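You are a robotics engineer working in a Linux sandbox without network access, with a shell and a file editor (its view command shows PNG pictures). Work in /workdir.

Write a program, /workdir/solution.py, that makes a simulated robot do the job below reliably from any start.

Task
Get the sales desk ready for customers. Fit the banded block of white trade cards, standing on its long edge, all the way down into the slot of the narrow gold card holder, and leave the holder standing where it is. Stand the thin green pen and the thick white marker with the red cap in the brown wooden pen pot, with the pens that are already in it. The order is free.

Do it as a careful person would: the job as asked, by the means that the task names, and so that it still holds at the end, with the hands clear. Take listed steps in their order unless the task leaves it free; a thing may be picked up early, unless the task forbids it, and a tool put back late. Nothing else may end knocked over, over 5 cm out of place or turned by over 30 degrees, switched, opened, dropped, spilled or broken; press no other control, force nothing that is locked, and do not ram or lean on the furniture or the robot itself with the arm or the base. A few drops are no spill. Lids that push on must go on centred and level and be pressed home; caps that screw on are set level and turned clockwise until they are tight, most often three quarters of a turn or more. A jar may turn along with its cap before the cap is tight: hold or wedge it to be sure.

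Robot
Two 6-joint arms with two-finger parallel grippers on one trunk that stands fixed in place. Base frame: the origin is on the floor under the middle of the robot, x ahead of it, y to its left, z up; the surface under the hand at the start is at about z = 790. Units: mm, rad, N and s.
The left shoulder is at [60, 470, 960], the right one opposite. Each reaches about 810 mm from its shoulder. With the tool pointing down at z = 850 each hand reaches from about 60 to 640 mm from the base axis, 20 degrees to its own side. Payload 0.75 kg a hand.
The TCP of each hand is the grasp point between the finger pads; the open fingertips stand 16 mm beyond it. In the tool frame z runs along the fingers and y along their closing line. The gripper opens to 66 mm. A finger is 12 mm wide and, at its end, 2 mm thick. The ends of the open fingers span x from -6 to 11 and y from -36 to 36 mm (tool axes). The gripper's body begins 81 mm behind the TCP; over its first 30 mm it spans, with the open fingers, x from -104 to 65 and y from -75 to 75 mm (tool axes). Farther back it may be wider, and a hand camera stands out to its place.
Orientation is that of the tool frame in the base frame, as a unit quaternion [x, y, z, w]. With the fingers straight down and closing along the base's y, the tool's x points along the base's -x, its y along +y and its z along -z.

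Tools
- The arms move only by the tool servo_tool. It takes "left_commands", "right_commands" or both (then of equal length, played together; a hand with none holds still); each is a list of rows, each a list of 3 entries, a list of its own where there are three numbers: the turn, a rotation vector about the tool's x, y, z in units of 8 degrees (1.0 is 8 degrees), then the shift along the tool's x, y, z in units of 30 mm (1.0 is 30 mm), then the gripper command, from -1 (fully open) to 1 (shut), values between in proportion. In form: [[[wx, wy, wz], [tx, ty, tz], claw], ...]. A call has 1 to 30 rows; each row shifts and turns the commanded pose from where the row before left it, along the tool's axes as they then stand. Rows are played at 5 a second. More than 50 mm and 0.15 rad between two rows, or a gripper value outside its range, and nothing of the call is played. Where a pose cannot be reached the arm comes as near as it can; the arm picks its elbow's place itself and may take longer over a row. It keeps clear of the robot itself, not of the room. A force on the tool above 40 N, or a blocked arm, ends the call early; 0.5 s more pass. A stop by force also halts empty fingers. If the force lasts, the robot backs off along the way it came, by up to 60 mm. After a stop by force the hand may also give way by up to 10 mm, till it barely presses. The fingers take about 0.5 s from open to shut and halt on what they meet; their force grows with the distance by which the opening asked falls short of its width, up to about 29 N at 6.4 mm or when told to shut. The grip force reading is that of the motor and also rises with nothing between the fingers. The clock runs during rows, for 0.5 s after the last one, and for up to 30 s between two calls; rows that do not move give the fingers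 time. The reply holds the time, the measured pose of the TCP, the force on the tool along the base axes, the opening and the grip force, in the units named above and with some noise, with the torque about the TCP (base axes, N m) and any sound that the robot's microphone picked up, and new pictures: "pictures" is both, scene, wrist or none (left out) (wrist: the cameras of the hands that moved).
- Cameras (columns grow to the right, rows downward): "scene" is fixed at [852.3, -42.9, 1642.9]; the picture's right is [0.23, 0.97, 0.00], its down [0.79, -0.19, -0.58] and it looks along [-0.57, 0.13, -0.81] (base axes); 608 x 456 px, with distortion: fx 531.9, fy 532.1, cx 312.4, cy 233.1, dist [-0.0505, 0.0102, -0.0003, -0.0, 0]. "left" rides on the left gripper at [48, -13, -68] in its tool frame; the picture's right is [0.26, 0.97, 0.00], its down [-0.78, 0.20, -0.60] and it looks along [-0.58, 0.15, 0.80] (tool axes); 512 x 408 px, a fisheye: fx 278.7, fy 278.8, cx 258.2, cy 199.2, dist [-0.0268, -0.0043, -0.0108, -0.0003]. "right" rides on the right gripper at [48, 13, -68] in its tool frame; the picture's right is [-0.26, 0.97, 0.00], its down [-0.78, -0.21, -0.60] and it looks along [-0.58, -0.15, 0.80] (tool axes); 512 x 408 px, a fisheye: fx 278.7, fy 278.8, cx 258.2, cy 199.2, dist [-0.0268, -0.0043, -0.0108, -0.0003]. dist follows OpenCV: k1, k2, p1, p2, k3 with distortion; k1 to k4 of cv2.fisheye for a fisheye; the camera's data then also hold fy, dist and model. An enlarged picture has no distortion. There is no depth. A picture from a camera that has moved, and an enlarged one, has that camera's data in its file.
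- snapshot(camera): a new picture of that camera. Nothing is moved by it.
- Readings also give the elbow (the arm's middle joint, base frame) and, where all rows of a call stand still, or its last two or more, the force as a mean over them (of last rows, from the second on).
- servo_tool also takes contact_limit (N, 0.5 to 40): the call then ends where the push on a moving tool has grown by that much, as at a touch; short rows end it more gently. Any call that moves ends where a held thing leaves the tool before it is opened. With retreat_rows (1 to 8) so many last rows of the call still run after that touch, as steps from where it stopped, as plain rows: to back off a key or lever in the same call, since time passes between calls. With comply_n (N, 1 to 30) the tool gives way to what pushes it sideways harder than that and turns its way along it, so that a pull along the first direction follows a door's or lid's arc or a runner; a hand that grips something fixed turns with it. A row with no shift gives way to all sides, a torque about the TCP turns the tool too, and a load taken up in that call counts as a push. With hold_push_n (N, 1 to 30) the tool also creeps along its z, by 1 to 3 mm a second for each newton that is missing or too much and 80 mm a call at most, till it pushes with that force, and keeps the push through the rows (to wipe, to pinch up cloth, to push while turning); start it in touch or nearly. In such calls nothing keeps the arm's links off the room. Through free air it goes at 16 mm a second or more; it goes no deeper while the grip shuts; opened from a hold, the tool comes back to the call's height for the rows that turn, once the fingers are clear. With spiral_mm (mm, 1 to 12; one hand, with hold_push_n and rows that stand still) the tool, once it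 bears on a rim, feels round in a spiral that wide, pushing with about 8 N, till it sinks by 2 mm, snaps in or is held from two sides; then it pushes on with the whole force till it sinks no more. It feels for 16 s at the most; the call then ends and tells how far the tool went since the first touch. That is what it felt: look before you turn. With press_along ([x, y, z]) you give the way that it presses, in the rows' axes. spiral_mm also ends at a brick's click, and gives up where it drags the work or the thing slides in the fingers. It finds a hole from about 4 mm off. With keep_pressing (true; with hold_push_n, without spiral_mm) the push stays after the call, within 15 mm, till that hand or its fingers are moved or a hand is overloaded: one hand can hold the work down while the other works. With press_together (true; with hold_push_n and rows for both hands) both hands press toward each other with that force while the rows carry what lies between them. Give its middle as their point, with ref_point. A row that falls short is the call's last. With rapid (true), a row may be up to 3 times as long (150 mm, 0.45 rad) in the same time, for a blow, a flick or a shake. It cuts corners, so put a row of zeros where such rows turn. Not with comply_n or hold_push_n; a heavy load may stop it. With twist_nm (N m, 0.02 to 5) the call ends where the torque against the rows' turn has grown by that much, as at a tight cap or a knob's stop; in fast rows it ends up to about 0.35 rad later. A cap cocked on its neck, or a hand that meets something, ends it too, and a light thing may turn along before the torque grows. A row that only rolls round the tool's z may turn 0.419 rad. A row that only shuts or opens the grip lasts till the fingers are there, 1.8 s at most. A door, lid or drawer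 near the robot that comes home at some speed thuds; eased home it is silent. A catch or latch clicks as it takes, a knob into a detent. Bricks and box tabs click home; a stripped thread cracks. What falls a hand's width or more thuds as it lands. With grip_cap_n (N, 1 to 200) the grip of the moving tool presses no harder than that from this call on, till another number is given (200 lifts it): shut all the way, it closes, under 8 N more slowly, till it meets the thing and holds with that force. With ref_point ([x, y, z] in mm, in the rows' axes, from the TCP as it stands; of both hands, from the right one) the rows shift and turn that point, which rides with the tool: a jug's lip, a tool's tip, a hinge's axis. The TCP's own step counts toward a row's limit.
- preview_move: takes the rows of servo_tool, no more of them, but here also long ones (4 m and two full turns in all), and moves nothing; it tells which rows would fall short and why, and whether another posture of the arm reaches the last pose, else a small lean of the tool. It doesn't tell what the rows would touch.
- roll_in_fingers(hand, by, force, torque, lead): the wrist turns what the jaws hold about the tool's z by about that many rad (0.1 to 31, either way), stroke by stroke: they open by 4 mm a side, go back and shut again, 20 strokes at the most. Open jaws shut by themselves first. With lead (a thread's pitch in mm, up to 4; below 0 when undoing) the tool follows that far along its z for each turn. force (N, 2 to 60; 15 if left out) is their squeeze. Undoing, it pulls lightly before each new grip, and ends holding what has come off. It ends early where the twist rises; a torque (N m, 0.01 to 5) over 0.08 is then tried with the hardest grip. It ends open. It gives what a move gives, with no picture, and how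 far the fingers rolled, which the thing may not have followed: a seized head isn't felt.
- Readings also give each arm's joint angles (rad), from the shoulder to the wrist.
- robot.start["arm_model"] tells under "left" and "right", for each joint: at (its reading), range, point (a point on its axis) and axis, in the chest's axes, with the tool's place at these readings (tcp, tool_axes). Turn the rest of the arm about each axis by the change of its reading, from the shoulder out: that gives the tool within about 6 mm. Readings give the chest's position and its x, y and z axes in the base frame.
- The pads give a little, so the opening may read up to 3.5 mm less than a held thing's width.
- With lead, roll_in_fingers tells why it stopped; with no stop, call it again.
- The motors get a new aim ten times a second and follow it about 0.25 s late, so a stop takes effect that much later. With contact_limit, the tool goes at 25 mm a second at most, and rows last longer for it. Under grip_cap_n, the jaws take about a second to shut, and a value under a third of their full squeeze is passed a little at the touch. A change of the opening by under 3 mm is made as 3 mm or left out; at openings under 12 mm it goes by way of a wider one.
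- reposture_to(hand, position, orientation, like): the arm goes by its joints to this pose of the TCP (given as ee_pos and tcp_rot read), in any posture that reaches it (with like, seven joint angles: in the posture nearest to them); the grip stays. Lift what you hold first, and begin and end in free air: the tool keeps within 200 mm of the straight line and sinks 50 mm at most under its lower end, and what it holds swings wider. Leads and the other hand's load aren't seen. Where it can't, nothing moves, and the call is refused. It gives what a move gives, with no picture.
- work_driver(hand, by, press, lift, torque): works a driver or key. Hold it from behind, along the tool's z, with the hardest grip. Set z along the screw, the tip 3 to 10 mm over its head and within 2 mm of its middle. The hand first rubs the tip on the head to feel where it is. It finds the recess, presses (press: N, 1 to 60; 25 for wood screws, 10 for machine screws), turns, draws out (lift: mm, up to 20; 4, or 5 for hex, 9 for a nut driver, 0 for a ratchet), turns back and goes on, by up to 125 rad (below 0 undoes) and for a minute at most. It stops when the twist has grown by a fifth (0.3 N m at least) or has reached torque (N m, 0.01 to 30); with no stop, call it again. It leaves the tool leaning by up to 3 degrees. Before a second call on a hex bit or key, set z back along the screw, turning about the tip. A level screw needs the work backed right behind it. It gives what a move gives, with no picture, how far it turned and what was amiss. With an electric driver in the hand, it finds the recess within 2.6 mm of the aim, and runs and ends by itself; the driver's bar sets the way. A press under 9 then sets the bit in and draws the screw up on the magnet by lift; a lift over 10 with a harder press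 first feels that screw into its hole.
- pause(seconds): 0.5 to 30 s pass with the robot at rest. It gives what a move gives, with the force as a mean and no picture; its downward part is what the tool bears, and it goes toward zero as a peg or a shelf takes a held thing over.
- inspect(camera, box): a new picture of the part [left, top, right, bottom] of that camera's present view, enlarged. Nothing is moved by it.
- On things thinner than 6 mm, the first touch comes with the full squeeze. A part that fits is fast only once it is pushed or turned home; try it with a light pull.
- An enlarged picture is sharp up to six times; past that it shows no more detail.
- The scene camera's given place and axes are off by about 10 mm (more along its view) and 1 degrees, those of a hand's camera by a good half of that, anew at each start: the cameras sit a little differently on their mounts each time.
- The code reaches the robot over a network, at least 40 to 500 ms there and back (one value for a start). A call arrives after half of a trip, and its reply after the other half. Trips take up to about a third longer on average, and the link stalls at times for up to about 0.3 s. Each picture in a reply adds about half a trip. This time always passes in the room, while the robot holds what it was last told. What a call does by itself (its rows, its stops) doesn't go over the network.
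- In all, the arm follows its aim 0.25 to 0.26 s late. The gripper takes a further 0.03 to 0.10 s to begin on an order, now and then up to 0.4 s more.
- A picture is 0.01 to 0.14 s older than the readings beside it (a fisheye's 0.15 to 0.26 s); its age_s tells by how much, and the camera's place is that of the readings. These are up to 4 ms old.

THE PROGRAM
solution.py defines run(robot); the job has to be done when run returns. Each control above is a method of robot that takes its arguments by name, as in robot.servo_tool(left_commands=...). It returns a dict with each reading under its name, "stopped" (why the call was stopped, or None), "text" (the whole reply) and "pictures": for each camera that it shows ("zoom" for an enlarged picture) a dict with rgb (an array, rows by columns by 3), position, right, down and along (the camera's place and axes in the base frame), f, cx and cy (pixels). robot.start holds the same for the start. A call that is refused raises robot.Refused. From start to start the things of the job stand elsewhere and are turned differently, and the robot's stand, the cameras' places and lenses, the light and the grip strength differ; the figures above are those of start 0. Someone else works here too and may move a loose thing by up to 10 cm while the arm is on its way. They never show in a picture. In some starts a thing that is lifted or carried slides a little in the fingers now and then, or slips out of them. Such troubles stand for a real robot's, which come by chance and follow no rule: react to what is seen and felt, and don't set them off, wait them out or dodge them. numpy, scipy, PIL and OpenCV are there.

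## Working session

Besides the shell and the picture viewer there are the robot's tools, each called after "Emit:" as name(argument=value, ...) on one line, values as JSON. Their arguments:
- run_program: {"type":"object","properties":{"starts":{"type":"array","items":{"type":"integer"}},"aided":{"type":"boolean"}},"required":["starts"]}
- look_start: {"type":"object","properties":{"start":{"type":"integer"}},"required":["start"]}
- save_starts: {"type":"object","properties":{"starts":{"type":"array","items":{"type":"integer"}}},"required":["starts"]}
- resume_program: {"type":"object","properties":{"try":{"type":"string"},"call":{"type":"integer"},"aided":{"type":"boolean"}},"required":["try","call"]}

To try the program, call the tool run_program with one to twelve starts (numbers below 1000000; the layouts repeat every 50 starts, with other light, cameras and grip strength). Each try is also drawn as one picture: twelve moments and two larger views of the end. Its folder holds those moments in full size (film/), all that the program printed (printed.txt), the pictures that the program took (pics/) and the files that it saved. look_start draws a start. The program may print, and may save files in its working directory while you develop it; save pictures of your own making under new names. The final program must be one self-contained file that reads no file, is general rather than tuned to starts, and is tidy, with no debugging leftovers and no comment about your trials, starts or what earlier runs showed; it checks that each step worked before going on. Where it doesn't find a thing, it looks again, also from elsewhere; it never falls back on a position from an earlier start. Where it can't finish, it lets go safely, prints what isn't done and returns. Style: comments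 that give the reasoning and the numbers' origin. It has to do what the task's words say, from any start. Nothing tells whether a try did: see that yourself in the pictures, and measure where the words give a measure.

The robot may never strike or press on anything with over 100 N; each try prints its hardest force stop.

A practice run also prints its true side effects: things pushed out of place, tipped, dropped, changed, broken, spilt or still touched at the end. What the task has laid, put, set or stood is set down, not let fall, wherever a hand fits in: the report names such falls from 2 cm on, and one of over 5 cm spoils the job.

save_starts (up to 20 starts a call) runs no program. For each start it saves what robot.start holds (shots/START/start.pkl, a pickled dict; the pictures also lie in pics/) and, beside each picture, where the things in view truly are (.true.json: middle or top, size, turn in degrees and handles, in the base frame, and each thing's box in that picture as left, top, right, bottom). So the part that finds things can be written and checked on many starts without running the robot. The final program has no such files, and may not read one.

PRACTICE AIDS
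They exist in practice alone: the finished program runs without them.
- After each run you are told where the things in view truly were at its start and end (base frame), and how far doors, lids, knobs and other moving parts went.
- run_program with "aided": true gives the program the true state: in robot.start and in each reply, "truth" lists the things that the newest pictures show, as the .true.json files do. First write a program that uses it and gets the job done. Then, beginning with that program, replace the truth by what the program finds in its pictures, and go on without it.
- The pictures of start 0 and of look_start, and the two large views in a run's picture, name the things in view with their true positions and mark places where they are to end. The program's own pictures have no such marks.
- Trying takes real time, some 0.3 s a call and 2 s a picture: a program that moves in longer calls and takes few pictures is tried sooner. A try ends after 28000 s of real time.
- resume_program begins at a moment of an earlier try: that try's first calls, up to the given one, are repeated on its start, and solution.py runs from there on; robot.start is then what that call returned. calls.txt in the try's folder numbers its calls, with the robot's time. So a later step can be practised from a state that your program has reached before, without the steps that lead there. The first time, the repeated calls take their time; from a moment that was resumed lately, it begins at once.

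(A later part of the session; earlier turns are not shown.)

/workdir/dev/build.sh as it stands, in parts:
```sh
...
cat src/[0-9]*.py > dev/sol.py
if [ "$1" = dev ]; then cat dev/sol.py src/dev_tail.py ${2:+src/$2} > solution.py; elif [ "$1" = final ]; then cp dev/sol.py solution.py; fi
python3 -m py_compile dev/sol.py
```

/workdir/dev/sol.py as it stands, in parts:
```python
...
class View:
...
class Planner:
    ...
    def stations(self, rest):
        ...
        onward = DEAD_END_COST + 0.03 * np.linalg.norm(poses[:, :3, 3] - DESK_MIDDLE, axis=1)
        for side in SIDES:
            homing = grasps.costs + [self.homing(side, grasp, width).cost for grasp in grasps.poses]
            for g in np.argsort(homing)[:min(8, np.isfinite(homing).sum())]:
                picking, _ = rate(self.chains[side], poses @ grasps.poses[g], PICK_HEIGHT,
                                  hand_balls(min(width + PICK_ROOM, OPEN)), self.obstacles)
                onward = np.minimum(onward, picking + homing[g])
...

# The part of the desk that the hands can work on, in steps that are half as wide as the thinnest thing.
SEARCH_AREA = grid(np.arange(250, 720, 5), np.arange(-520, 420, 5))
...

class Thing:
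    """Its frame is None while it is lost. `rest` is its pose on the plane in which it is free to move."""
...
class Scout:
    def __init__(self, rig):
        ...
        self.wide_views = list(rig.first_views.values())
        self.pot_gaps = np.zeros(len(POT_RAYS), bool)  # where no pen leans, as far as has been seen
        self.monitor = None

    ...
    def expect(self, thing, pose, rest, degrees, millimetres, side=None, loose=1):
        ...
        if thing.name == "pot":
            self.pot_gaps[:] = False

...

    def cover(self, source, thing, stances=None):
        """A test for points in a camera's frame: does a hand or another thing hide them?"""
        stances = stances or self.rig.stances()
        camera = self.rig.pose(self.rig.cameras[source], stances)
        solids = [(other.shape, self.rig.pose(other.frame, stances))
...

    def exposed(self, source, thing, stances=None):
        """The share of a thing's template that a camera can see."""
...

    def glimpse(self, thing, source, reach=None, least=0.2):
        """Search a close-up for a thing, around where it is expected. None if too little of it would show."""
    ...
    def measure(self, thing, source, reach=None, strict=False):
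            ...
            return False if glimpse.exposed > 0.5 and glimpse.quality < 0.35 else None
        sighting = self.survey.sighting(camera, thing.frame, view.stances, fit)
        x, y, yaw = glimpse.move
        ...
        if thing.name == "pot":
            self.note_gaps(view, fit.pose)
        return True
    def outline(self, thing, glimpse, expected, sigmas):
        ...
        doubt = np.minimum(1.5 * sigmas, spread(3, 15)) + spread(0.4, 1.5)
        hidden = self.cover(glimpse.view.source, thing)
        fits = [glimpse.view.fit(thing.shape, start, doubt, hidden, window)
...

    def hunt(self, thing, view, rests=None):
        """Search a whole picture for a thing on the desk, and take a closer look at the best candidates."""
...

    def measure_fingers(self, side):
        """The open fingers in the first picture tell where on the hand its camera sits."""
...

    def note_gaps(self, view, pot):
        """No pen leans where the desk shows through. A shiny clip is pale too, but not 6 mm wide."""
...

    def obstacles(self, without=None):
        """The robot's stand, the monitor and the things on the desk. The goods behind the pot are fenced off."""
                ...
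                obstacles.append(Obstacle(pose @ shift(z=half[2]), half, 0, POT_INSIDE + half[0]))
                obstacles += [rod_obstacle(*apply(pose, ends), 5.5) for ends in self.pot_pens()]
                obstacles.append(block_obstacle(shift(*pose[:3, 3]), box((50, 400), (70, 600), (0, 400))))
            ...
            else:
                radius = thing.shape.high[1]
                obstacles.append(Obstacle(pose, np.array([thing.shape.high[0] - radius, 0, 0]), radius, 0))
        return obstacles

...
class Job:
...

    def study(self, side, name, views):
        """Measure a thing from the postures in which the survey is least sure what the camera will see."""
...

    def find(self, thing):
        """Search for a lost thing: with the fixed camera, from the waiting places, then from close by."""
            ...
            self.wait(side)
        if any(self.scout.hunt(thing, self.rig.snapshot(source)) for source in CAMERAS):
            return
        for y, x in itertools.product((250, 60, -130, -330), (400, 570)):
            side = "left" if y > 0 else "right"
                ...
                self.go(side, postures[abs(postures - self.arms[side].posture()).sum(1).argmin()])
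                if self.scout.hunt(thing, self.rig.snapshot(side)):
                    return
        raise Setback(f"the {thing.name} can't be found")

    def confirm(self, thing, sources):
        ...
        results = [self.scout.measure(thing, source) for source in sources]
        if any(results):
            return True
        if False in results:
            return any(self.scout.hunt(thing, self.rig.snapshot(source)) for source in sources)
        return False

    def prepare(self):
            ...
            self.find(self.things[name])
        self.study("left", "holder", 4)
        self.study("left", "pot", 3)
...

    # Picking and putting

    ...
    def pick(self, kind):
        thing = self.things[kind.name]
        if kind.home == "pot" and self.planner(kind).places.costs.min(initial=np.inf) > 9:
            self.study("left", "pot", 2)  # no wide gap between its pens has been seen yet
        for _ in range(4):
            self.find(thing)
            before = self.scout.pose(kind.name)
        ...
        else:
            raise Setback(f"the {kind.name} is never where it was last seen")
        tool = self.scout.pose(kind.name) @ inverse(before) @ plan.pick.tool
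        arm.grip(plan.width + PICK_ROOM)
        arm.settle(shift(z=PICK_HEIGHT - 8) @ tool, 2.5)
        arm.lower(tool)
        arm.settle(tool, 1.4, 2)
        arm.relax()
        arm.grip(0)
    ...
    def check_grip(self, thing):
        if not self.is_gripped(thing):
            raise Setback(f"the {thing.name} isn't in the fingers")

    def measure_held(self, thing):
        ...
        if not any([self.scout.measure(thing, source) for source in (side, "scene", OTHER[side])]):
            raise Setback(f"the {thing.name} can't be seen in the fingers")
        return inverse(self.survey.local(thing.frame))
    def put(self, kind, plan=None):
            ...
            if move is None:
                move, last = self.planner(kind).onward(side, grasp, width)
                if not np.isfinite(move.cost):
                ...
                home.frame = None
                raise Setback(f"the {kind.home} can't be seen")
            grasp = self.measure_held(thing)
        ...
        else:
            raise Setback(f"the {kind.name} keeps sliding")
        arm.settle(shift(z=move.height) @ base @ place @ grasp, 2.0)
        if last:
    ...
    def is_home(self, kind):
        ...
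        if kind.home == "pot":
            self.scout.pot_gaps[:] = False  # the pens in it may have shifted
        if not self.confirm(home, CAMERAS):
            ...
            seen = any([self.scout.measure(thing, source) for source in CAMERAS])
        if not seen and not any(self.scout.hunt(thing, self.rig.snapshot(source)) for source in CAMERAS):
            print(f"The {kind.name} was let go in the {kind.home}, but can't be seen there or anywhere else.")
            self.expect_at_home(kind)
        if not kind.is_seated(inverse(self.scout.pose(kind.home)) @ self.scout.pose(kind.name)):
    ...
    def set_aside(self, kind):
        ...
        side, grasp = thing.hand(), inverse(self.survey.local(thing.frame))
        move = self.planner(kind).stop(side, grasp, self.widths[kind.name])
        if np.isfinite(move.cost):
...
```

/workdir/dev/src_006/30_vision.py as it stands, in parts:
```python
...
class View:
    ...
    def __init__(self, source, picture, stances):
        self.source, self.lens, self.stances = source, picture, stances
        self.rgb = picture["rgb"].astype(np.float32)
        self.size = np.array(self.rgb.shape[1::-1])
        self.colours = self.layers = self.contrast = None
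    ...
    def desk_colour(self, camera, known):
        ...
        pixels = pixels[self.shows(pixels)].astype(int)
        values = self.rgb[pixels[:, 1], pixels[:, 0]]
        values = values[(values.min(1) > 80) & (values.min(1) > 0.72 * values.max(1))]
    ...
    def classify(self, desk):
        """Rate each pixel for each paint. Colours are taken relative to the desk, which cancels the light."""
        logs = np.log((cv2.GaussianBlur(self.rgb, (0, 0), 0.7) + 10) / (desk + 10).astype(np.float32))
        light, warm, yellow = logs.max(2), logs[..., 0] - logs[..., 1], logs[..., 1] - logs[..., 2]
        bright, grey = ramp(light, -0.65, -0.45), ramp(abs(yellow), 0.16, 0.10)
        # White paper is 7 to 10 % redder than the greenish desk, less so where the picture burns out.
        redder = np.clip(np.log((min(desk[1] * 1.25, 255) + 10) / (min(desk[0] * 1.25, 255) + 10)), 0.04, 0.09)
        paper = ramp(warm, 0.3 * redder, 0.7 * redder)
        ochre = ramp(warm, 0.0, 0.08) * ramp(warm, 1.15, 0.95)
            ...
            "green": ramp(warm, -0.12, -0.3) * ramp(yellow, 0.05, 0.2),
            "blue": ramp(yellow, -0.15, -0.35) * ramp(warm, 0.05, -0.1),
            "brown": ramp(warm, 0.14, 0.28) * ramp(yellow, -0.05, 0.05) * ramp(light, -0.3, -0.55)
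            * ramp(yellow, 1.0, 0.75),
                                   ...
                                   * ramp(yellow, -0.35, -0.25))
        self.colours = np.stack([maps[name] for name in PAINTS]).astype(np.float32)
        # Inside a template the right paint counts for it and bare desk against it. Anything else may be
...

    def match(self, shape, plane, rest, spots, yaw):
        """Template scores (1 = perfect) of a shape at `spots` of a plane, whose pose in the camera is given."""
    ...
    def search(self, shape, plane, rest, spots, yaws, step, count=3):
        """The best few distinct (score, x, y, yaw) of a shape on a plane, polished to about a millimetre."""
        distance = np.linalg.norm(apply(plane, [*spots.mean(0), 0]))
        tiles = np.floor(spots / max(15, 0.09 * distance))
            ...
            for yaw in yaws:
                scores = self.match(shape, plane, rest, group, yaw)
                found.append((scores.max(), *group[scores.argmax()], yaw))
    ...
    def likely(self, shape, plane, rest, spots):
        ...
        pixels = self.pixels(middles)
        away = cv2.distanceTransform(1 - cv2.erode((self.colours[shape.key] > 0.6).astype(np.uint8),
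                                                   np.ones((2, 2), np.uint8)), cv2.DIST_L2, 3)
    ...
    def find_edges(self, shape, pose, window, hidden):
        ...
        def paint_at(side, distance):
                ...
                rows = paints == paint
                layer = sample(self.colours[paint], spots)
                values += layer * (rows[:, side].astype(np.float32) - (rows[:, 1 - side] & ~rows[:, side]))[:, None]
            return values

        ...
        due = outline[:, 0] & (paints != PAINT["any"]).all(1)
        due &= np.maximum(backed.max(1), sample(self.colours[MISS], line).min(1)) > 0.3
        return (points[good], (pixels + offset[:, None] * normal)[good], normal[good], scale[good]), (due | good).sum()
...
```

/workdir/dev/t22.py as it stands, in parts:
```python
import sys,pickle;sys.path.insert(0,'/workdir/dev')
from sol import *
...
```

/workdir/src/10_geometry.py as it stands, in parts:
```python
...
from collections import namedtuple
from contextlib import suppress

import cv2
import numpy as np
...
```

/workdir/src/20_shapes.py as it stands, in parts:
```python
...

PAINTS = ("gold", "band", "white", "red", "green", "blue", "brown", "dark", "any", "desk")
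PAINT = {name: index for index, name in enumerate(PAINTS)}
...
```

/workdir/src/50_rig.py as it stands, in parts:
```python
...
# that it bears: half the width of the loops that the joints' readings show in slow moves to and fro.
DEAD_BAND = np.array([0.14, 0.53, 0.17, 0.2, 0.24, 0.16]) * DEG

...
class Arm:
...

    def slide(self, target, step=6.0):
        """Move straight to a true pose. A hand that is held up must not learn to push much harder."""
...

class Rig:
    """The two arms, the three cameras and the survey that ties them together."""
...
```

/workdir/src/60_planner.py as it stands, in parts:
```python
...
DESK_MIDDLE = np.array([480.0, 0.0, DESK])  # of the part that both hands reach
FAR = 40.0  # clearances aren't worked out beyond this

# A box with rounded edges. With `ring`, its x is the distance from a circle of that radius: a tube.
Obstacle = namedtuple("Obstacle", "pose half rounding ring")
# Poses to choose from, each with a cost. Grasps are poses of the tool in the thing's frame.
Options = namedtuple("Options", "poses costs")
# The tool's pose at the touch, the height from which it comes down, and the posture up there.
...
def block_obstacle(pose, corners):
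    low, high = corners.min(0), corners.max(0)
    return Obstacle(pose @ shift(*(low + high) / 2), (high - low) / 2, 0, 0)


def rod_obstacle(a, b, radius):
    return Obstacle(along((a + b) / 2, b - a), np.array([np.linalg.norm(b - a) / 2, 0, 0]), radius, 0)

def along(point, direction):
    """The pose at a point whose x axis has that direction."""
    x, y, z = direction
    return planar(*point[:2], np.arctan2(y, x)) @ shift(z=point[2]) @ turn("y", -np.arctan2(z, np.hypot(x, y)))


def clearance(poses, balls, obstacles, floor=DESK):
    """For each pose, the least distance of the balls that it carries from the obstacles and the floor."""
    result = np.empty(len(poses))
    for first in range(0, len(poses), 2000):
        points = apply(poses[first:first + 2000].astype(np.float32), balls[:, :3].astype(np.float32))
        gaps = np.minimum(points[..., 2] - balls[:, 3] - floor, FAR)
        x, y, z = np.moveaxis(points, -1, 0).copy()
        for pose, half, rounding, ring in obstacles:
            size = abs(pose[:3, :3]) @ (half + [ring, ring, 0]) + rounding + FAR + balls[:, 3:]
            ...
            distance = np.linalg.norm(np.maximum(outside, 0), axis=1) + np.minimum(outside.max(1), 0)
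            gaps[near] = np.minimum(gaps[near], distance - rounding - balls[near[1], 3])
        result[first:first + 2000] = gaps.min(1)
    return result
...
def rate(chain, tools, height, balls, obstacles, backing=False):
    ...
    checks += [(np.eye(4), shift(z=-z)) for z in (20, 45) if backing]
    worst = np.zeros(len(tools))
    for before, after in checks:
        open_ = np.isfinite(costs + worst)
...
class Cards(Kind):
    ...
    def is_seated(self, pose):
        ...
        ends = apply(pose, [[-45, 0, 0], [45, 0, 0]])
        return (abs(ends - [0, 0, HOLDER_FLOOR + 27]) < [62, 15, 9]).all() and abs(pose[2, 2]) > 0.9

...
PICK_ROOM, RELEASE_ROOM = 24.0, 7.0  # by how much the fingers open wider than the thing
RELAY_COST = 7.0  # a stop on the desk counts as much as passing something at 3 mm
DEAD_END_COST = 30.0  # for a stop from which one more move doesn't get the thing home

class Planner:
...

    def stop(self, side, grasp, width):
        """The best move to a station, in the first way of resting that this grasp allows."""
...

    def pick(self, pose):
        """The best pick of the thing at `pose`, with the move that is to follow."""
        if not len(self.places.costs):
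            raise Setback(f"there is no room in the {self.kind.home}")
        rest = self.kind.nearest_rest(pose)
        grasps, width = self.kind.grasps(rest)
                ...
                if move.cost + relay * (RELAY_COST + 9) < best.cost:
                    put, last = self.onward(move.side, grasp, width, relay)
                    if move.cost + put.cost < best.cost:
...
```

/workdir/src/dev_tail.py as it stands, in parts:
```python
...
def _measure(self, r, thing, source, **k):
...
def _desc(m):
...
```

```bash
cd /workdir; cp -r src dev/src_008; cat > /tmp/ed1.py <<'E'
import re
def sub(path, old, new, count=1):
    s=open(path).read()
    assert s.count(old)>=1, (path, old[:70])
    assert count!=1 or s.count(old)==1, ('multi', path, old[:70])
    open(path,'w').write(s.replace(old,new))
def between(path, start, end, new):
    s=open(path).read()
    assert s.count(start)==1, ('start',path,start,s.count(start))
    a=s.index(start); b=s.index(end,a) if end else len(s)
    open(path,'w').write(s[:a]+new+s[b:])
E
cp /tmp/ed1.py dev/ed.py; cat > /tmp/e2.py <<'E'
import sys; sys.path.insert(0,'/workdir/dev')
from ed import *
p='src/20_shapes.py'
sub(p,'"green", "blue", "brown"','"green", "brown"')
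p='src/30_vision.py'
sub(p,'''        self.source, self.lens, self.stances = source, picture, stances
        self.rgb = picture["rgb"].astype(np.float32)
''','''        self.source, self.lens, self.stances, self.rgb = source, picture, stances, picture["rgb"]
''')
sub(p,'values = self.rgb[pixels[:, 1], pixels[:, 0]]','values = self.rgb[pixels[:, 1], pixels[:, 0]].astype(float)')
sub(p,'''        logs = np.log((cv2.GaussianBlur(self.rgb, (0, 0), 0.7) + 10) / (desk + 10).astype(np.float32))
''','''        rgb, desk = self.rgb.astype(np.float32), desk.astype(np.float32)
        logs = np.log((cv2.GaussianBlur(rgb, (0, 0), 0.7) + 10) / (desk + 10))
''')
sub(p,'''        redder = np.clip(np.log((min(desk[1] * 1.25, 255) + 10) / (min(desk[0] * 1.25, 255) + 10)), 0.04, 0.09)
''','''        lit = np.minimum(desk * 1.25, 255) + 10
        redder = float(np.clip(np.log(lit[1] / lit[0]), 0.04, 0.09))
''')
sub(p,'''            "blue": ramp(yellow, -0.15, -0.35) * ramp(warm, 0.05, -0.1),
''','')
between(p,'        self.colours = np.stack([maps[name]','    def match(','''        self.colours = np.stack([(100 * maps[name]).astype(np.uint8) for name in PAINTS])  # in per cent
        # Inside a template the right paint counts for it and bare desk against it. Anything else may be
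        # in front of the thing and counts little. In the halo, the thing's paint counts against it.
        blue = ramp(yellow, -0.15, -0.35) * ramp(warm, 0.05, -0.1)
        maps["white"] = np.maximum(maps["white"], 0.7 * blue)  # the cards' print
        inside = [(100 * maps[name] - (1 - maps[name]) * (15 + 85 * maps["desk"])).astype(np.int8) for name in PAINTS]
        self.layers = np.pad([*inside, *-self.colours.astype(np.int8)], ((0, 0), (1, 1), (1, 1)))
        red, green, blue = np.moveaxis(rgb * (180 / desk), 2, 0)
        self.contrast = np.dstack([(red + green + blue) / 3, 2 * (red - green), green - blue])

    def paint(self, index, pixels):
        return sample(self.colours[index], pixels) / np.float32(100)

    def rate(self, points, layers):
        """How well the picture suits each of a template's points (in the camera's frame), from -1 to 1."""
        pixels = np.clip(self.pixels(points) + 1.5, 0, self.size + 1).astype(int)
        return self.layers[layers, pixels[..., 1], pixels[..., 0]] / np.float32(100)

''')
between(p,'    def match(','        distance = np.linalg.norm(apply(plane, [*spots','''    def match(self, shape, plane, rest, spots, yaw, template=None):
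        """Template scores (1 = perfect) of a shape at `spots` of a plane, whose pose in the camera is given."""
        pose = plane @ planar(*spots.mean(0), yaw) @ rest
        points, layers, weights = template or shape.template(inverse(pose)[:3, 3])
        moves = (spots - spots.mean(0)) @ plane[:3, :2].T
        return self.rate(apply(pose, points).astype(np.float32) + moves[:, None].astype(np.float32), layers) @ weights

    def search(self, shape, plane, rest, spots, yaws, step, count, template=None):
        """The best few distinct (score, x, y, yaw) of a shape on a plane, polished to about a millimetre."""
''')
sub(p,'self.match(shape, plane, rest, group, yaw)','self.match(shape, plane, rest, group, yaw, template)',2)
sub(p,'(self.colours[shape.key] > 0.6)','(self.colours[shape.key] > 60)')
sub(p,'''                layer = sample(self.colours[paint], spots)
                values += layer * (rows[:, side].astype(np.float32) - (rows[:, 1 - side] & ~rows[:, side]))[:, None]
''','''                signs = rows[:, side].astype(np.float32) - (rows[:, 1 - side] & ~rows[:, side])
                values += self.paint(paint, spots) * signs[:, None]
''')
sub(p,'sample(self.colours[MISS], line).min(1)','self.paint(MISS, line).min(1)')

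p='src/50_rig.py'
sub(p,'[0.14, 0.53, 0.17, 0.2, 0.24, 0.16]','[0.14, 0.51, 0.08, 0.18, 0.19, 0.14]')
between(p,'    def slide(','class Rig:','''    def slide(self, target, step=7.0):
        """Move straight to a true pose. A hand that is held up must not learn to push much harder."""
        postures = [self.posture()]
        for pose in line(self.pose(), target, step):
            postures.append(self.chain.nearest(pose, postures[-1]))
        self.follow(postures[1:], 0.5, 0.6 * DEG)

    def above(self, target):
        return self.pose()[2, 3] - target[2, 3]

    def miss(self, target):
        """How far the hand is to the side of a pose. An angle counts by what it does at a pen's foot."""
        pose = self.pose()
        return max(np.linalg.norm((pose - target)[:2, 3]), 110 * apart(pose, target)[1])

    def settle(self, target, tolerance):
        """Line the hand up over a place. Each correction scatters by 1 to 2 mm, so it gets less fussy."""
        for allowed in tolerance * np.array([1, 1.2, 1.5, 2]):
            if self.miss(target) < allowed and -3 < self.above(target) < 12:
                break
            self.slide(shift(z=np.clip(self.above(target), 0, 4)) @ target)

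    def lower(self, target):
        """Go down in short stages, so that a hand that meets something can't press hard or stray far.

        The arm gives 1 mm for each 1.3 N, and a free hand ends within 2 or 3 mm of its aim.
        """
        stages = line(self.pose(), target, 20)
        for stage, slack in zip(stages, [4] * (len(stages) - 1) + [2]):
            self.slide(stage)
            if slack < self.above(stage) < 9:
                self.slide(stage)
            if self.above(stage) > 5 or self.miss(stage) > 8:
                raise Setback(f"the {self.side} hand is held up on its way down")


''')

p='src/60_planner.py'
between(p,'# A box with rounded edges.','# Poses to choose','''# A box with rounded edges. With `ring`, its x is the distance from a circle of that radius: a tube.
# A loose one may be nudged aside if there is no other way.
Obstacle = namedtuple("Obstacle", "pose half rounding ring loose", defaults=(0, 0, False))
''')
sub(p,'(high - low) / 2, 0, 0)','(high - low) / 2)')
between(p,'def rod_obstacle(','def clearance(','''def along(point, direction):
    """The pose at a point whose x axis has that direction."""
    x, y, z = direction.T
    return shift(*point.T) @ turn("z", np.arctan2(y, x)) @ turn("y", -np.arctan2(z, np.hypot(x, y)))


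def rod_obstacle(a, b, radius, loose=False):
    return Obstacle(along((a + b) / 2, b - a), np.array([np.linalg.norm(b - a) / 2, 0, 0]), radius, 0, loose)


''')
sub(p,'for pose, half, rounding, ring in obstacles','for pose, half, rounding, ring, loose in obstacles')
sub(p,'''            gaps[near] = np.minimum(gaps[near], distance - rounding - balls[near[1], 3])
''','''            distance -= rounding + balls[near[1], 3]
            if loose:
                distance = 1.1 + 2 * np.logaddexp(0, (distance - 1.1) / 2)  # as tight as may be, but never shut
            gaps[near] = np.minimum(gaps[near], distance)
''')
sub(p,'''    worst = np.zeros(len(tools))
''','''    # The elbow is up, so the forearm lies no lower than the line from the wrist to the shoulder.
    wrists = apply(tools, [0, 0, -chain.hand])
    worst = tightness(clearance(along(wrists, chain.shoulder - wrists), FOREARM_BALLS, obstacles))
''')
sub(p,'''FAR = 40.0  # clearances aren't worked out beyond this
''','''FAR = 40.0  # clearances aren't worked out beyond this
FOREARM_BALLS = grid((60, 130, 200), [0], [0], [50])
''')
sub(p,'< [62, 15, 9]','< [62, 15, 13]')
sub(p,'DEAD_END_COST = 30.0  # for a stop from which one more move doesn\'t get the thing home','DEAD_END_COST = 60.0  # for a stop from which one more move doesn\'t get the thing home: the last choice')
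between(p,'    def stop(','    def pick(','''    def stop(self, side, grasp, width, tilts=(0,)):
        """The best move to a station, in the first way of resting that this grasp allows.

        A thing that has turned in the fingers may have to come down tilted, with one end first.
        """
        index = int(np.argmax([(rest @ grasp)[2, 2] < -0.5 for rest in self.kind.rests]))
        if index not in self.known_stations:
            self.known_stations[index] = self.stations(self.kind.rests[index])
        poses, costs = self.known_stations[index]
        for tilt in tilts:
            tipped = twist([*grasp[:3, 1] * tilt * DEG, 0, 0, 0])
            lift = -apply(self.kind.rests[index] @ tipped, SHAPES[self.kind.name].corners)[:, 2].min()
            options = Options(shift(z=lift * bool(tilt)) @ poses @ tipped, costs + abs(tilt))
            move = self.best(side, options, grasp, PICK_HEIGHT, width + PICK_ROOM)
            if np.isfinite(move.cost):
                break
        return move

    def onward(self, side, grasp, width, tilts):
        """The best move of a hand that holds the thing so, and whether that brings it home."""
        homing = self.homing(side, grasp, width)
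        stop = self.stop(side, grasp, width, tilts) if tilts and homing.cost > RELAY_COST else homing
        return (stop, False) if stop.cost < homing.cost else (homing, True)

''')
sub(p,'self.onward(move.side, grasp, width, relay)','self.onward(move.side, grasp, width, (0,) * relay)')
sub(p,'''RELAY_COST = 7.0''','''ANY_TILT = (0, 8, -8, 16, -16, 30, -30, 50, -50)
RELAY_COST = 7.0''')
sub(p,'''        if not len(self.places.costs):
            raise Setback(f"there is no room in the {self.kind.home}")
''','')
E
python3 /tmp/e2.py
```

```text
(no output)
```

```bash
cd /workdir; cat > /tmp/e3.py <<'E'
import sys; sys.path.insert(0,'/workdir/dev')
from ed import *
p='src/70_scout.py'
between(p,'# The part of the desk that the hands','class Thing:','''# The plane in front of the robot, as far as the hands can work, in steps of half the thinnest thing's width.
AREA_XS, AREA_YS = np.arange(200, 760, 5), np.arange(-560, 480, 5)
AREA = grid(AREA_XS, AREA_YS)
# Directions round the pot, and points on a pen that leans on the rim there: it stands 12 mm from the
# middle, leans out by 11 degrees and ends 35 mm over the rim.
POT_AZIMUTHS = circle(3)
POT_PEN_HEIGHTS = np.array([11, 124, 131, 138, 145, 150])
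POT_PENS = apply(turn("z", POT_AZIMUTHS), np.c_[12 + 0.194 * (POT_PEN_HEIGHTS - POT_FLOOR), [0] * 6, POT_PEN_HEIGHTS])

# The best match of a thing's template near its expected place: the move (x, y, yaw) that leads there,
# the share of the thing that the camera can see, how well that share matches (1 = perfectly), and how
# well the worst of its paints does.
Glimpse = namedtuple("Glimpse", "view move exposed quality weakest")


''')
sub(p,'''        self.pot_gaps = np.zeros(len(POT_RAYS), bool)  # where no pen leans, as far as has been seen
''','''        # For each direction round the pot: 0 where no pen leans, else how much another look there is worth.
        self.pot_doubts = np.ones(len(POT_AZIMUTHS))
''')
sub(p,'self.pot_gaps[:] = False','self.pot_doubts[:] = 1')
between(p,'    def cover(','        camera = self.rig.pose(self.rig.cameras[source], stances)','''    def cover(self, source, thing, stances):
        """A test for points in a camera's frame: does a hand or another thing hide them?"""
''')
between(p,'    def exposed(','        sighting = self.survey.sighting(camera, thing.frame','''    def in_sight(self, source, thing, stances, points):
        """Which of some points, in a camera's frame, are in its view and not hidden by anything else."""
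        whole = self.rig.first_views[source]
        return whole.shows(whole.pixels(points)) & (points[:, 2] > 20) & ~self.cover(source, thing, stances)(points)

    def exposed(self, source, thing, stances):
        """The share of a thing that a camera can see, and the template of that share."""
        pose, _ = self.survey.relate(self.rig.cameras[source], thing.frame, stances)
        points, layers, weights = thing.shape.template(inverse(pose)[:3, 3])
        weights = weights * self.in_sight(source, thing, stances, apply(pose, points))
        share = weights[layers < len(PAINTS)].sum()
        return share, (points, layers, weights / max(share, 0.01))

    def glimpse(self, thing, source, reach=None, least=0.3):
        """Search a close-up for a thing, around where it is expected. None if too little of it would show."""
        self.rig.rest()
        shape, stances = thing.shape, self.rig.stances()
        exposed, template = self.exposed(source, thing, stances)
        if exposed < least:
            return None
        pose, sigmas = self.survey.expect(self.rig.cameras[source], thing.frame, stances)
        swing = 10 * DEG if reach else min(3 * abs(thing.rest[2, :3]) @ sigmas[:3] + 4 * DEG, 35 * DEG)
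        reach = reach or min(3 * sigmas[3:].max() + 7, 70)
        margin = 0.7 * reach + (45 if thing.name == "pot" else 5)  # the pens in the pot are wanted too
        view = self.rig.zoom(source, apply(pose, grid(*zip(shape.low - margin, shape.high + margin))))
        yaws = [0.0] if thing.name == "pot" else around(swing, 4 * DEG)
        plane, spots = pose @ inverse(thing.rest), grid(around(reach, 3), around(reach, 3))
        quality, *move = view.search(shape, plane, thing.rest, spots, yaws, 3, 2, template)[0]
        points, layers, weights = template
        ratings = view.rate(apply(plane @ planar(*move) @ thing.rest, points), layers)
        shares, sums = (np.bincount(layers, values)[:len(PAINTS)] for values in (weights, weights * ratings))
        return Glimpse(view, move, exposed, quality, (sums[shares > 0.05] / shares[shares > 0.05]).min())

    def measure(self, thing, source, reach=None, strict=False):
        """Look at a thing where it is expected. True: measured. False: it isn't there. None: can't tell.

        A mere candidate is judged strictly: most of it has to show, with each of its paints.
        """
        glimpse = self.glimpse(thing, source, reach, 0.5 if strict else 0.3)
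        if glimpse is None:
            return None
        view, camera = glimpse.view, self.rig.cameras[source]
        pose, sigmas = self.survey.expect(camera, thing.frame, view.stances)
        promising = glimpse.quality > 0.55 and glimpse.weakest > 0.3 if strict else glimpse.quality > 0.45
        fit = self.outline(thing, glimpse, pose, sigmas) if promising else None
        if fit is None or fit.share < (0.55 if strict else 0.45) or fit.count < 25:
            return False if glimpse.exposed > 0.5 and glimpse.quality < 0.45 else None
''')
sub(p,'self.note_gaps(view, fit.pose)','self.note_gaps(view)')
sub(p,'hidden = self.cover(glimpse.view.source, thing)','hidden = self.cover(glimpse.view.source, thing, glimpse.view.stances)')
between(p,'    def hunt(','    def measure_fingers(','''    def hunt(self, thing, view, rests):
        """Search a whole picture for a thing on the desk, and take a closer look at the best candidates."""
        plane, desk_top = self.desk_in(view), self.desk_top()
        yaws = [0.0] if thing.name == "pot" else circle(10)
        candidates = []
        for rest in rests:
            spots = view.likely(thing.shape, plane, rest, desk_top)
            if len(spots):
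                candidates += [(*found, rest) for found in view.search(thing.shape, plane, rest, spots, yaws, 5, 5)]
        for score, x, y, yaw, rest in sorted(candidates, key=lambda each: -each[0])[:4]:
            if score > 0.2:
                self.expect(thing, shift(z=DESK) @ planar(x, y, yaw) @ rest, rest, 10, 60)
                if self.measure(thing, view.source, reach=12, strict=True):
                    return True
        thing.frame = None
        return False

    def search(self, thing, sources):
        """Hunt for a thing with these cameras: as it last stood and, failing that, toppled."""
        first = [thing.rest if any(thing.rest is rest for rest in thing.rests) else thing.rests[0]]
        others = [rest for rest in thing.rests if rest is not first[0]]
        snapshot = cache(self.rig.snapshot)
        return any(self.hunt(thing, snapshot(source), rests) for rests in (first, others) for source in sources)

''')
between(p,'    def note_gaps(','    def obstacles(','''    def against_desk(self, source, stances):
        """For each direction round the pot: would a camera see a pen that leans there against the desk?"""
        pot = self.things["pot"]
        pose, _ = self.survey.relate(self.rig.cameras[source], pot.frame, stances)
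        eye, tops = inverse(pose)[:3, 3], POT_PENS[:, 3]
        clear = (unit(eye - tops)[:, 2] > 0.35) & (pot.shape.cast(eye, tops)[1] == MISS)
        return clear & self.in_sight(source, pot, stances, apply(pose, tops))

    def note_gaps(self, view):
        """No pen leans where something pale shows through. A shiny clip is pale too, but under 4 mm wide."""
        pose, _ = self.survey.relate(self.rig.cameras[view.source], self.things["pot"].frame, view.stances)
        seen = apply(pose, POT_PENS[:, 1:5])
        pixels = view.pixels(seen)
        pale = view.colours[PAINT["desk"]] + view.colours[PAINT["white"]] > 40
        room = sample(cv2.distanceTransform(pale.astype(np.uint8), cv2.DIST_L2, 5), pixels)
        free = (room * np.linalg.norm(seen, axis=2) / view.lens["f"] > 2) & view.shows(pixels)
        self.pot_doubts *= (free.sum(1) < 2) * np.where(self.against_desk(view.source, view.stances), 0.25, 1)

    def pot_pens(self):
        """Rods, in the pot's frame, wherever a pen may lean.

        A pen's half width and the 2 mm above put its middle over 9 degrees from a gap. Where the gaps
        that different views show have eaten into it, it is still in the middle between them.
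        """
        away = abs(wrap(POT_AZIMUTHS[:, None] - POT_AZIMUTHS[self.pot_doubts == 0])).min(1, initial=np.pi).round(4)
        middle = (away > 4 * DEG) & (away >= np.roll(away, 1)) & (away >= np.roll(away, -1))
        return POT_PENS[(away > 10 * DEG) | middle][:, [0, -1]]

    def bare_desk(self):
        """A map of the area that is 1 where wide pictures show the bare desk. Specks of its colour don't count."""
        bare = np.zeros(len(AREA), bool)
        for view in self.wide_views:
            pixels = view.pixels(apply(self.desk_in(view), np.c_[AREA, np.zeros(len(AREA))]))
            bare |= (view.paint(PAINT["desk"], pixels[None])[0] > 0.5) & view.shows(pixels)
        bare = bare.reshape(len(AREA_XS), -1).astype(np.uint8)
        return cv2.morphologyEx(bare, cv2.MORPH_OPEN, np.ones((7, 7), np.uint8))

    def desk_top(self):
        """The spots within the outline of the desk: pale drawers and the floor beside it can mimic the cards."""
        _, patches, statistics, _ = cv2.connectedComponentsWithStats(self.bare_desk())
        sizes = statistics[:, cv2.CC_STAT_AREA] * (np.arange(len(statistics)) > 0)
        hull = ConvexHull(AREA[(sizes >= 0.15 * sizes.max())[patches.ravel()]])
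        return AREA[(AREA @ hull.equations[:, :2].T + hull.equations[:, 2] < 1).all(1)]

    def free_spots(self):
        """Places with bare desk all round them, each with a cost that keeps away from the desk's edges."""
        bare = np.pad(binary_fill_holes(self.bare_desk()), 1).astype(np.uint8)  # the holes are things and glints
        inland = 5 * cv2.distanceTransform(bare, cv2.DIST_L2, 5)[1:-1, 1:-1].ravel()
        keep = (inland >= 80) & (AREA % 30 == 0).all(1) & (abs(AREA[:, 1]) < 220)
        return AREA[keep], 3 * ramp(inland[keep], 130, 80)

''')
sub(p,'[rod_obstacle(*apply(pose, ends), 5.5) for ends','[rod_obstacle(*apply(pose, ends), 5.5, True) for ends')
sub(p,'''                radius = thing.shape.high[1]
                obstacles.append(Obstacle(pose, np.array([thing.shape.high[0] - radius, 0, 0]), radius, 0))
''','''                # One that stands in the pot has leant over a little since it was let go.
                (length, radius, _), standing = thing.shape.high, abs(pose[2, 0]) > 0.7
                ends = apply(pose, [[radius - length, 0, 0], [length - radius, 0, 0]])
                obstacles.append(rod_obstacle(*ends, radius + 5 * standing, standing))
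''')
sub('src/10_geometry.py','from contextlib import suppress\n','from contextlib import suppress\nfrom functools import cache\n')

p='src/80_job.py'
between(p,'    def study(','    def find(','''    def study(self, thing, sides, farthest, worth):
        """Measure a thing from the posture of these hands that is worth the most, if any is worth anything."""
        self.find(thing)
        target = apply(self.scout.pose(thing.name), thing.shape.middle)
        best, best_worth = None, 0
        for side in sides:
            arm = self.arms[side]
            for posture in self.viewpoints(side, target, 150 + thing.shape.radius / 2, farthest):
                stances = {**self.rig.stances(), side: Stance(posture - arm.error(), arm.play)}
                value = worth(side, stances) * self.scout.exposed(side, thing, stances)[0] ** 3
                value /= 4 + np.linalg.norm(posture - arm.posture())
                if value > best_worth:
                    best, best_worth = (side, posture), value
        if best is None:
            return None
        side, posture = best
        self.wait(OTHER[side])
        self.go(side, posture)
        result = self.scout.measure(thing, side)
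        if result is False and not self.scout.measure(thing, "scene"):
            thing.frame = None
        return bool(result)

    def calibrate(self, side):
        """Learn an arm's errors from four views of the holder, those that the survey is least sure about."""
        holder, seen = self.things["holder"], 0

        def doubt(side, stances):
            return np.linalg.norm(self.survey.expect(self.rig.cameras[side], holder.frame, stances)[1][3:])

        self.wait(OTHER[side])
        for _ in range(7):
            if seen < 4 and self.study(holder, [side], 330, doubt):
                seen += 1
                if self.things["cards"].frame:
                    self.scout.measure(self.things["cards"], side)

    def study_pot(self):
        """Look into the pot from all sides that promise to show 12 degrees or more of a gap between its pens."""
        def gain(side, stances):
            return max(self.scout.pot_doubts @ self.scout.against_desk(side, stances) - 4, 0)

        for _ in range(4):
            if self.study(self.things["pot"], SIDES, 520, gain) is None:
                break

''')
sub(p,'''        if any(self.scout.hunt(thing, self.rig.snapshot(source)) for source in CAMERAS):
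            return
''','''        if self.scout.search(thing, CAMERAS):
            return
''')
sub(p,'if self.scout.hunt(thing, self.rig.snapshot(side)):','if self.scout.search(thing, [side]):')
sub(p,'''f"the {thing.name} can't be found"''','''f"can't find the {thing.name}"''')
sub(p,'''        if any(results):
            return True
        if False in results:
            return any(self.scout.hunt(thing, self.rig.snapshot(source)) for source in sources)
        return False
''','''        return any(results) or False in results and self.scout.search(thing, sources)
''')
between(p,'        self.study("left", "holder", 4)','    # Picking and putting','''        for side in SIDES:
            self.calibrate(side)
            self.scout.find_monitor()

''')
between(p,'        if kind.home == "pot" and self.planner','        for _ in range(4):\n            self.find(thing)','''        # Someone may have moved a thing since it was last seen.
        for other in self.things.values():
            if other.frame and other.name not in self.seats:
                self.confirm(other, ["scene"])
        for name in ("holder", "pot"):
            self.find(self.things[name])
        if kind.home == "pot":
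            self.study_pot()
''')
sub(p,'''f"the {kind.name} is never where it was last seen"''','''f"can't catch up with the {kind.name}"''')
sub(p,'''        arm.settle(shift(z=PICK_HEIGHT - 8) @ tool, 2.5)
        arm.lower(tool)
        arm.settle(tool, 1.4, 2)
''','''        arm.settle(shift(z=PICK_HEIGHT - 8) @ tool, 4)
        arm.lower(tool)
        if arm.miss(tool) > 3.5 or arm.above(tool) < -3.5:
            arm.slide(shift(z=15) @ tool)
            arm.lower(tool)
''')
sub(p,'''f"the {thing.name} isn't in the fingers"''','''f"the fingers have lost the {thing.name}"''')
sub(p,'''f"the {thing.name} can't be seen in the fingers"''','''f"can't see the {thing.name} in the fingers"''')
sub(p,'.onward(side, grasp, width)','.onward(side, grasp, width, ANY_TILT)')
sub(p,'''f"the {kind.home} can't be seen"''','''f"can't see the {kind.home}"''')
sub(p,'''f"the {kind.name} keeps sliding"''','''f"can't hold the {kind.name} steady"''')
sub(p,'arm.settle(shift(z=move.height) @ base @ place @ grasp, 2.0)','arm.settle(shift(z=move.height) @ base @ place @ grasp, 3)')
sub(p,'self.scout.pot_gaps[:] = False','self.scout.pot_doubts[:] = 1')
sub(p,'''        if not seen and not any(self.scout.hunt(thing, self.rig.snapshot(source)) for source in CAMERAS):
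            print(f"The {kind.name} was let go in the {kind.home}, but can't be seen there or anywhere else.")
''','''        if not seen and not self.scout.search(thing, CAMERAS):
            print(f"The {kind.name}: let go in the {kind.home}, but not seen there or anywhere else.")
''')
sub(p,'.stop(side, grasp, self.widths[kind.name])','.stop(side, grasp, self.widths[kind.name], ANY_TILT)')

p='src/dev_tail.py'
sub(p,'least=0.2):','least=0.3):')
sub(p,'''view.pixels(apply(fit.pose @ POT_RAYS[self.pot_gaps], POT_PEN[3]))''','''view.pixels(apply(fit.pose, POT_PENS[self.pot_doubts == 0, 3]))''')
sub(p,"f'q {g.quality:.2f}/{g.exposed:.2f} mv","f'q {g.quality:.2f}/{g.weakest:.2f}/{g.exposed:.2f} mv")
sub(p,"_wrapm(Job, 'planner', lambda s, r, k: k.home == 'pot' and _say('POTPENS', _runs(s.scout), f'best place {r.places.costs.min(initial=99):.1f}'))","_wrapm(Job, 'study_pot', lambda s, r: _say('POTPENS', _runs(s.scout), 'doubt', s.scout.pot_doubts.sum()))")
sub(p,"append(round(s.miss(t), 1))","append(f'{s.miss(t):.1f}/{s.above(t):.0f}')")
sub(p,"len(a) == 3 and r[0]","len(a[3]) > 1 and r[0]")
sub(p,"_say('PREPARED', _runs(s.scout), 'spots'","_say('PREPARED', 'spots'")
sub(p,"round(time.process_time()))","round(time.process_time()), 'MB', __import__('resource').getrusage(0).ru_maxrss // 1024)")
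E
python3 /tmp/e3.py; dev/build.sh dev
cat > dev/t23.py <<'E'
"""desk masks and first hunts on the saved starts"""
import sys,time;sys.path.insert(0,'/workdir/dev')
from sol import *
from truth import *
from mont import mont
np.set_printoptions(precision=2,suppress=True,linewidth=200)
NAMES={'holder':'card holder','pot':'pen pot','cards':'banded trade cards','pen':'pen','marker':'marker pen'}
class R:
    Refused=Exception
    def __init__(s,n): s.start=load(n)
ims=[]
for n in range(int(sys.argv[1]),int(sys.argv[2])):
    rig=Rig(R(n));sc=Scout(rig);T=truth(n)
    for side in SIDES: sc.measure_fingers(side)
    top=sc.desk_top();im=np.dstack([sc.bare_desk()*120]*3)
    ix=((top-[200,-560])/5).astype(int);im[ix[:,0],ix[:,1],2]=200
    for x,y in ((sc.free_spots()[0]-[200,-560])/5).astype(int): im[x,y]=(0,255,0)
    o=f'{n}';v=rig.first_views['scene'];plane=sc.desk_in(v)
    for name,th in sc.things.items():
        if NAMES[name] not in T: o+=f' {name} -';continue
        c=np.array(T[NAMES[name]]['centre'][:2]);x,y=((c-[200,-560])/5).astype(int);im[x-1:x+2,y-1:y+2]=(255,0,0)
        t0=time.time();spots=v.likely(th.shape,plane,th.rests[0],top)
        f=v.search(th.shape,plane,th.rests[0],spots,[0.] if name=='pot' else circle(10),5,5) if len(spots) else []
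        k=[i for i,s in enumerate(f) if np.hypot(*(s[1:3]-c))<60]
        o+=f' | {name} '+(f'#{k[0]} {f[k[0]][0]:.2f}' if k else 'NONE')+f' o{max([s[0] for s in f if np.hypot(*(s[1:3]-c))>60],default=0):.2f} {time.time()-t0:.1f}s'
    print(o,flush=True);ims.append(cv2.resize(im[::-1,::-1],None,fx=1.5,fy=1.5,interpolation=cv2.INTER_NEAREST))
mont(ims,6,'/workdir/dev/m.png',[str(i) for i in range(int(sys.argv[1]),int(sys.argv[2]))])
E
export OMP_NUM_THREADS=1; timeout 550 python3 dev/t23.py 0 30
```

```text
0 | holder #0 0.76 o0.00 0.6s | pot #0 0.74 o0.41 0.1s | cards #0 0.63 o0.43 5.2s | marker #0 0.81 o0.32 0.5s | pen #0 0.73 o0.25 0.2s
1 | holder #0 0.89 o0.00 0.4s | pot #0 0.37 o0.25 0.0s | cards NONE o0.42 2.5s | marker #0 0.65 o0.42 0.4s | pen #0 0.48 o-0.27 0.2s
2 | holder #0 0.92 o0.54 1.3s | pot #0 0.85 o0.61 0.1s | cards #0 0.80 o0.45 3.6s | marker #0 0.87 o0.14 0.4s | pen #0 0.75 o-0.13 0.4s
3 | holder #0 0.93 o0.37 0.9s | pot #0 0.78 o0.16 0.0s | cards #0 0.69 o0.42 4.3s | marker #0 0.90 o0.29 0.6s | pen #0 0.35 o0.00 0.3s
4 | holder #0 0.93 o0.47 0.8s | pot #0 0.73 o0.11 0.0s | cards #0 0.72 o0.39 4.1s | marker #0 0.84 o0.46 0.6s | pen #0 0.46 o0.00 0.2s
5 | holder #0 0.89 o0.00 0.5s | pot #0 0.45 o0.23 0.0s | cards #0 0.66 o0.45 3.0s | marker #0 0.79 o0.23 0.4s | pen #0 0.53 o0.00 0.2s
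6 | holder #0 0.92 o0.32 0.9s | pot #0 0.75 o-0.09 0.1s | cards #1 0.44 o0.48 3.3s | marker #0 0.80 o0.37 0.5s | pen #0 0.62 o0.20 0.3s
7 | holder #0 0.91 o0.00 0.7s | pot #0 0.77 o-0.02 0.0s | cards #0 0.71 o0.54 5.6s | marker #0 0.83 o0.44 0.4s | pen #0 0.06 o0.00 0.2s
8 | holder #0 0.91 o0.00 0.4s | pot #0 0.60 o-0.05 0.0s | cards #0 0.67 o0.49 3.1s | marker #0 0.55 o0.50 0.3s | pen #0 0.53 o-0.07 0.3s
9 | holder #0 0.89 o0.56 1.1s | pot #0 0.82 o0.49 0.0s | cards #0 0.49 o0.46 3.3s | marker #0 0.85 o0.26 0.4s | pen #0 0.44 o0.27 0.3s
10 | holder #0 0.87 o0.52 1.4s | pot #0 0.86 o0.47 0.1s | cards #0 0.56 o0.48 4.3s | marker #0 0.83 o0.21 0.6s | pen #0 0.63 o0.06 0.3s
11 | holder #0 0.89 o0.48 0.7s | pot #0 0.73 o0.37 0.0s | cards #0 0.67 o0.54 2.4s | marker #0 0.80 o0.46 0.4s | pen #0 0.63 o0.00 0.3s
12 | holder #0 0.89 o0.44 1.4s | pot #0 0.71 o0.37 0.1s | cards #0 0.68 o0.44 3.9s | marker #0 0.72 o0.40 0.8s | pen #0 0.42 o0.26 0.3s
13 | holder #0 0.87 o0.52 1.3s pot - | cards #0 0.61 o0.49 3.9s | marker #0 0.89 o0.26 0.5s | pen #0 0.67 o0.09 0.3s
14 | holder #0 0.87 o0.52 1.1s pot - | cards #0 0.73 o0.32 2.8s | marker #0 0.89 o-0.01 0.3s | pen NONE o0.37 0.4s
15 | holder #0 0.88 o0.56 1.0s | pot #0 0.79 o0.08 0.0s | cards #0 0.66 o0.42 4.5s | marker #0 0.86 o0.33 0.5s | pen #0 0.69 o0.00 0.3s
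16 | holder #0 0.92 o0.10 0.6s | pot #0 0.48 o0.23 0.0s | cards #0 0.63 o0.16 3.7s | marker #0 0.77 o0.18 0.4s | pen #0 0.80 o0.00 0.3s
17 | holder #0 0.87 o0.30 0.8s pot - | cards NONE o0.39 3.9s | marker #0 0.83 o0.26 0.5s | pen #0 0.61 o0.11 0.3s
18 | holder #0 0.88 o0.19 0.6s | pot #0 0.44 o0.15 0.0s | cards #0 0.54 o0.46 3.8s | marker #0 0.77 o0.14 0.3s | pen #0 0.51 o0.00 0.2s
19 | holder #0 0.95 o0.48 1.6s | pot #0 0.77 o0.34 0.1s | cards #0 0.77 o0.55 3.6s | marker #0 0.82 o0.25 0.6s | pen #0 0.80 o-0.10 0.3s
20 | holder #0 0.70 o0.31 1.1s | pot #0 0.63 o0.30 0.1s | cards #0 0.46 o0.38 2.9s | marker #0 0.82 o0.37 0.3s | pen #0 0.63 o0.08 0.2s
21 | holder #0 0.88 o0.50 0.8s | pot #0 0.78 o0.48 0.0s | cards NONE o0.50 3.0s | marker #0 0.77 o0.12 0.2s | pen #0 0.60 o-0.21 0.2s
22 | holder #0 0.75 o0.00 0.3s | pot #0 0.50 o0.27 0.0s | cards #1 0.49 o0.50 2.7s | marker #0 0.79 o0.48 0.4s | pen #0 0.59 o0.04 0.2s
23 | holder #0 0.89 o0.56 0.9s | pot #0 0.81 o0.25 0.1s | cards #0 0.58 o0.56 4.4s | marker #0 0.79 o0.27 0.3s | pen NONE o0.37 0.4s
24 | holder #0 0.86 o0.50 0.8s | pot #0 0.59 o0.23 0.0s | cards #0 0.54 o0.48 4.1s | marker #0 0.79 o0.18 0.5s | pen #0 0.46 o0.35 0.2s
25 | holder #0 0.86 o0.42 1.8s | pot #0 0.65 o0.31 0.1s | cards #0 0.56 o0.51 2.5s | marker #0 0.65 o0.18 0.5s | pen #0 0.68 o0.38 0.5s
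26 | holder #0 0.73 o0.58 0.8s | pot #0 0.79 o0.37 0.1s | cards NONE o0.52 4.2s | marker #0 0.69 o0.00 0.2s | pen #0 0.62 o0.41 0.4s
27 | holder #0 0.91 o0.34 0.9s | pot #0 0.52 o0.29 0.1s | cards #0 0.68 o0.41 2.6s | marker #0 0.84 o0.12 0.4s | pen #0 0.67 o0.00 0.2s
28 | holder #0 0.91 o0.51 1.4s | pot #0 0.87 o0.43 0.1s | cards #0 0.54 o0.49 6.7s | marker #0 0.85 o0.40 0.5s | pen #0 0.46 o0.01 0.3s
29 | holder #0 0.75 o0.07 0.6s | pot #0 0.51 o0.27 0.0s | cards NONE o0.42 3.8s | marker #0 0.80 o0.30 0.4s | pen #0 0.63 o0.29 0.2s
```

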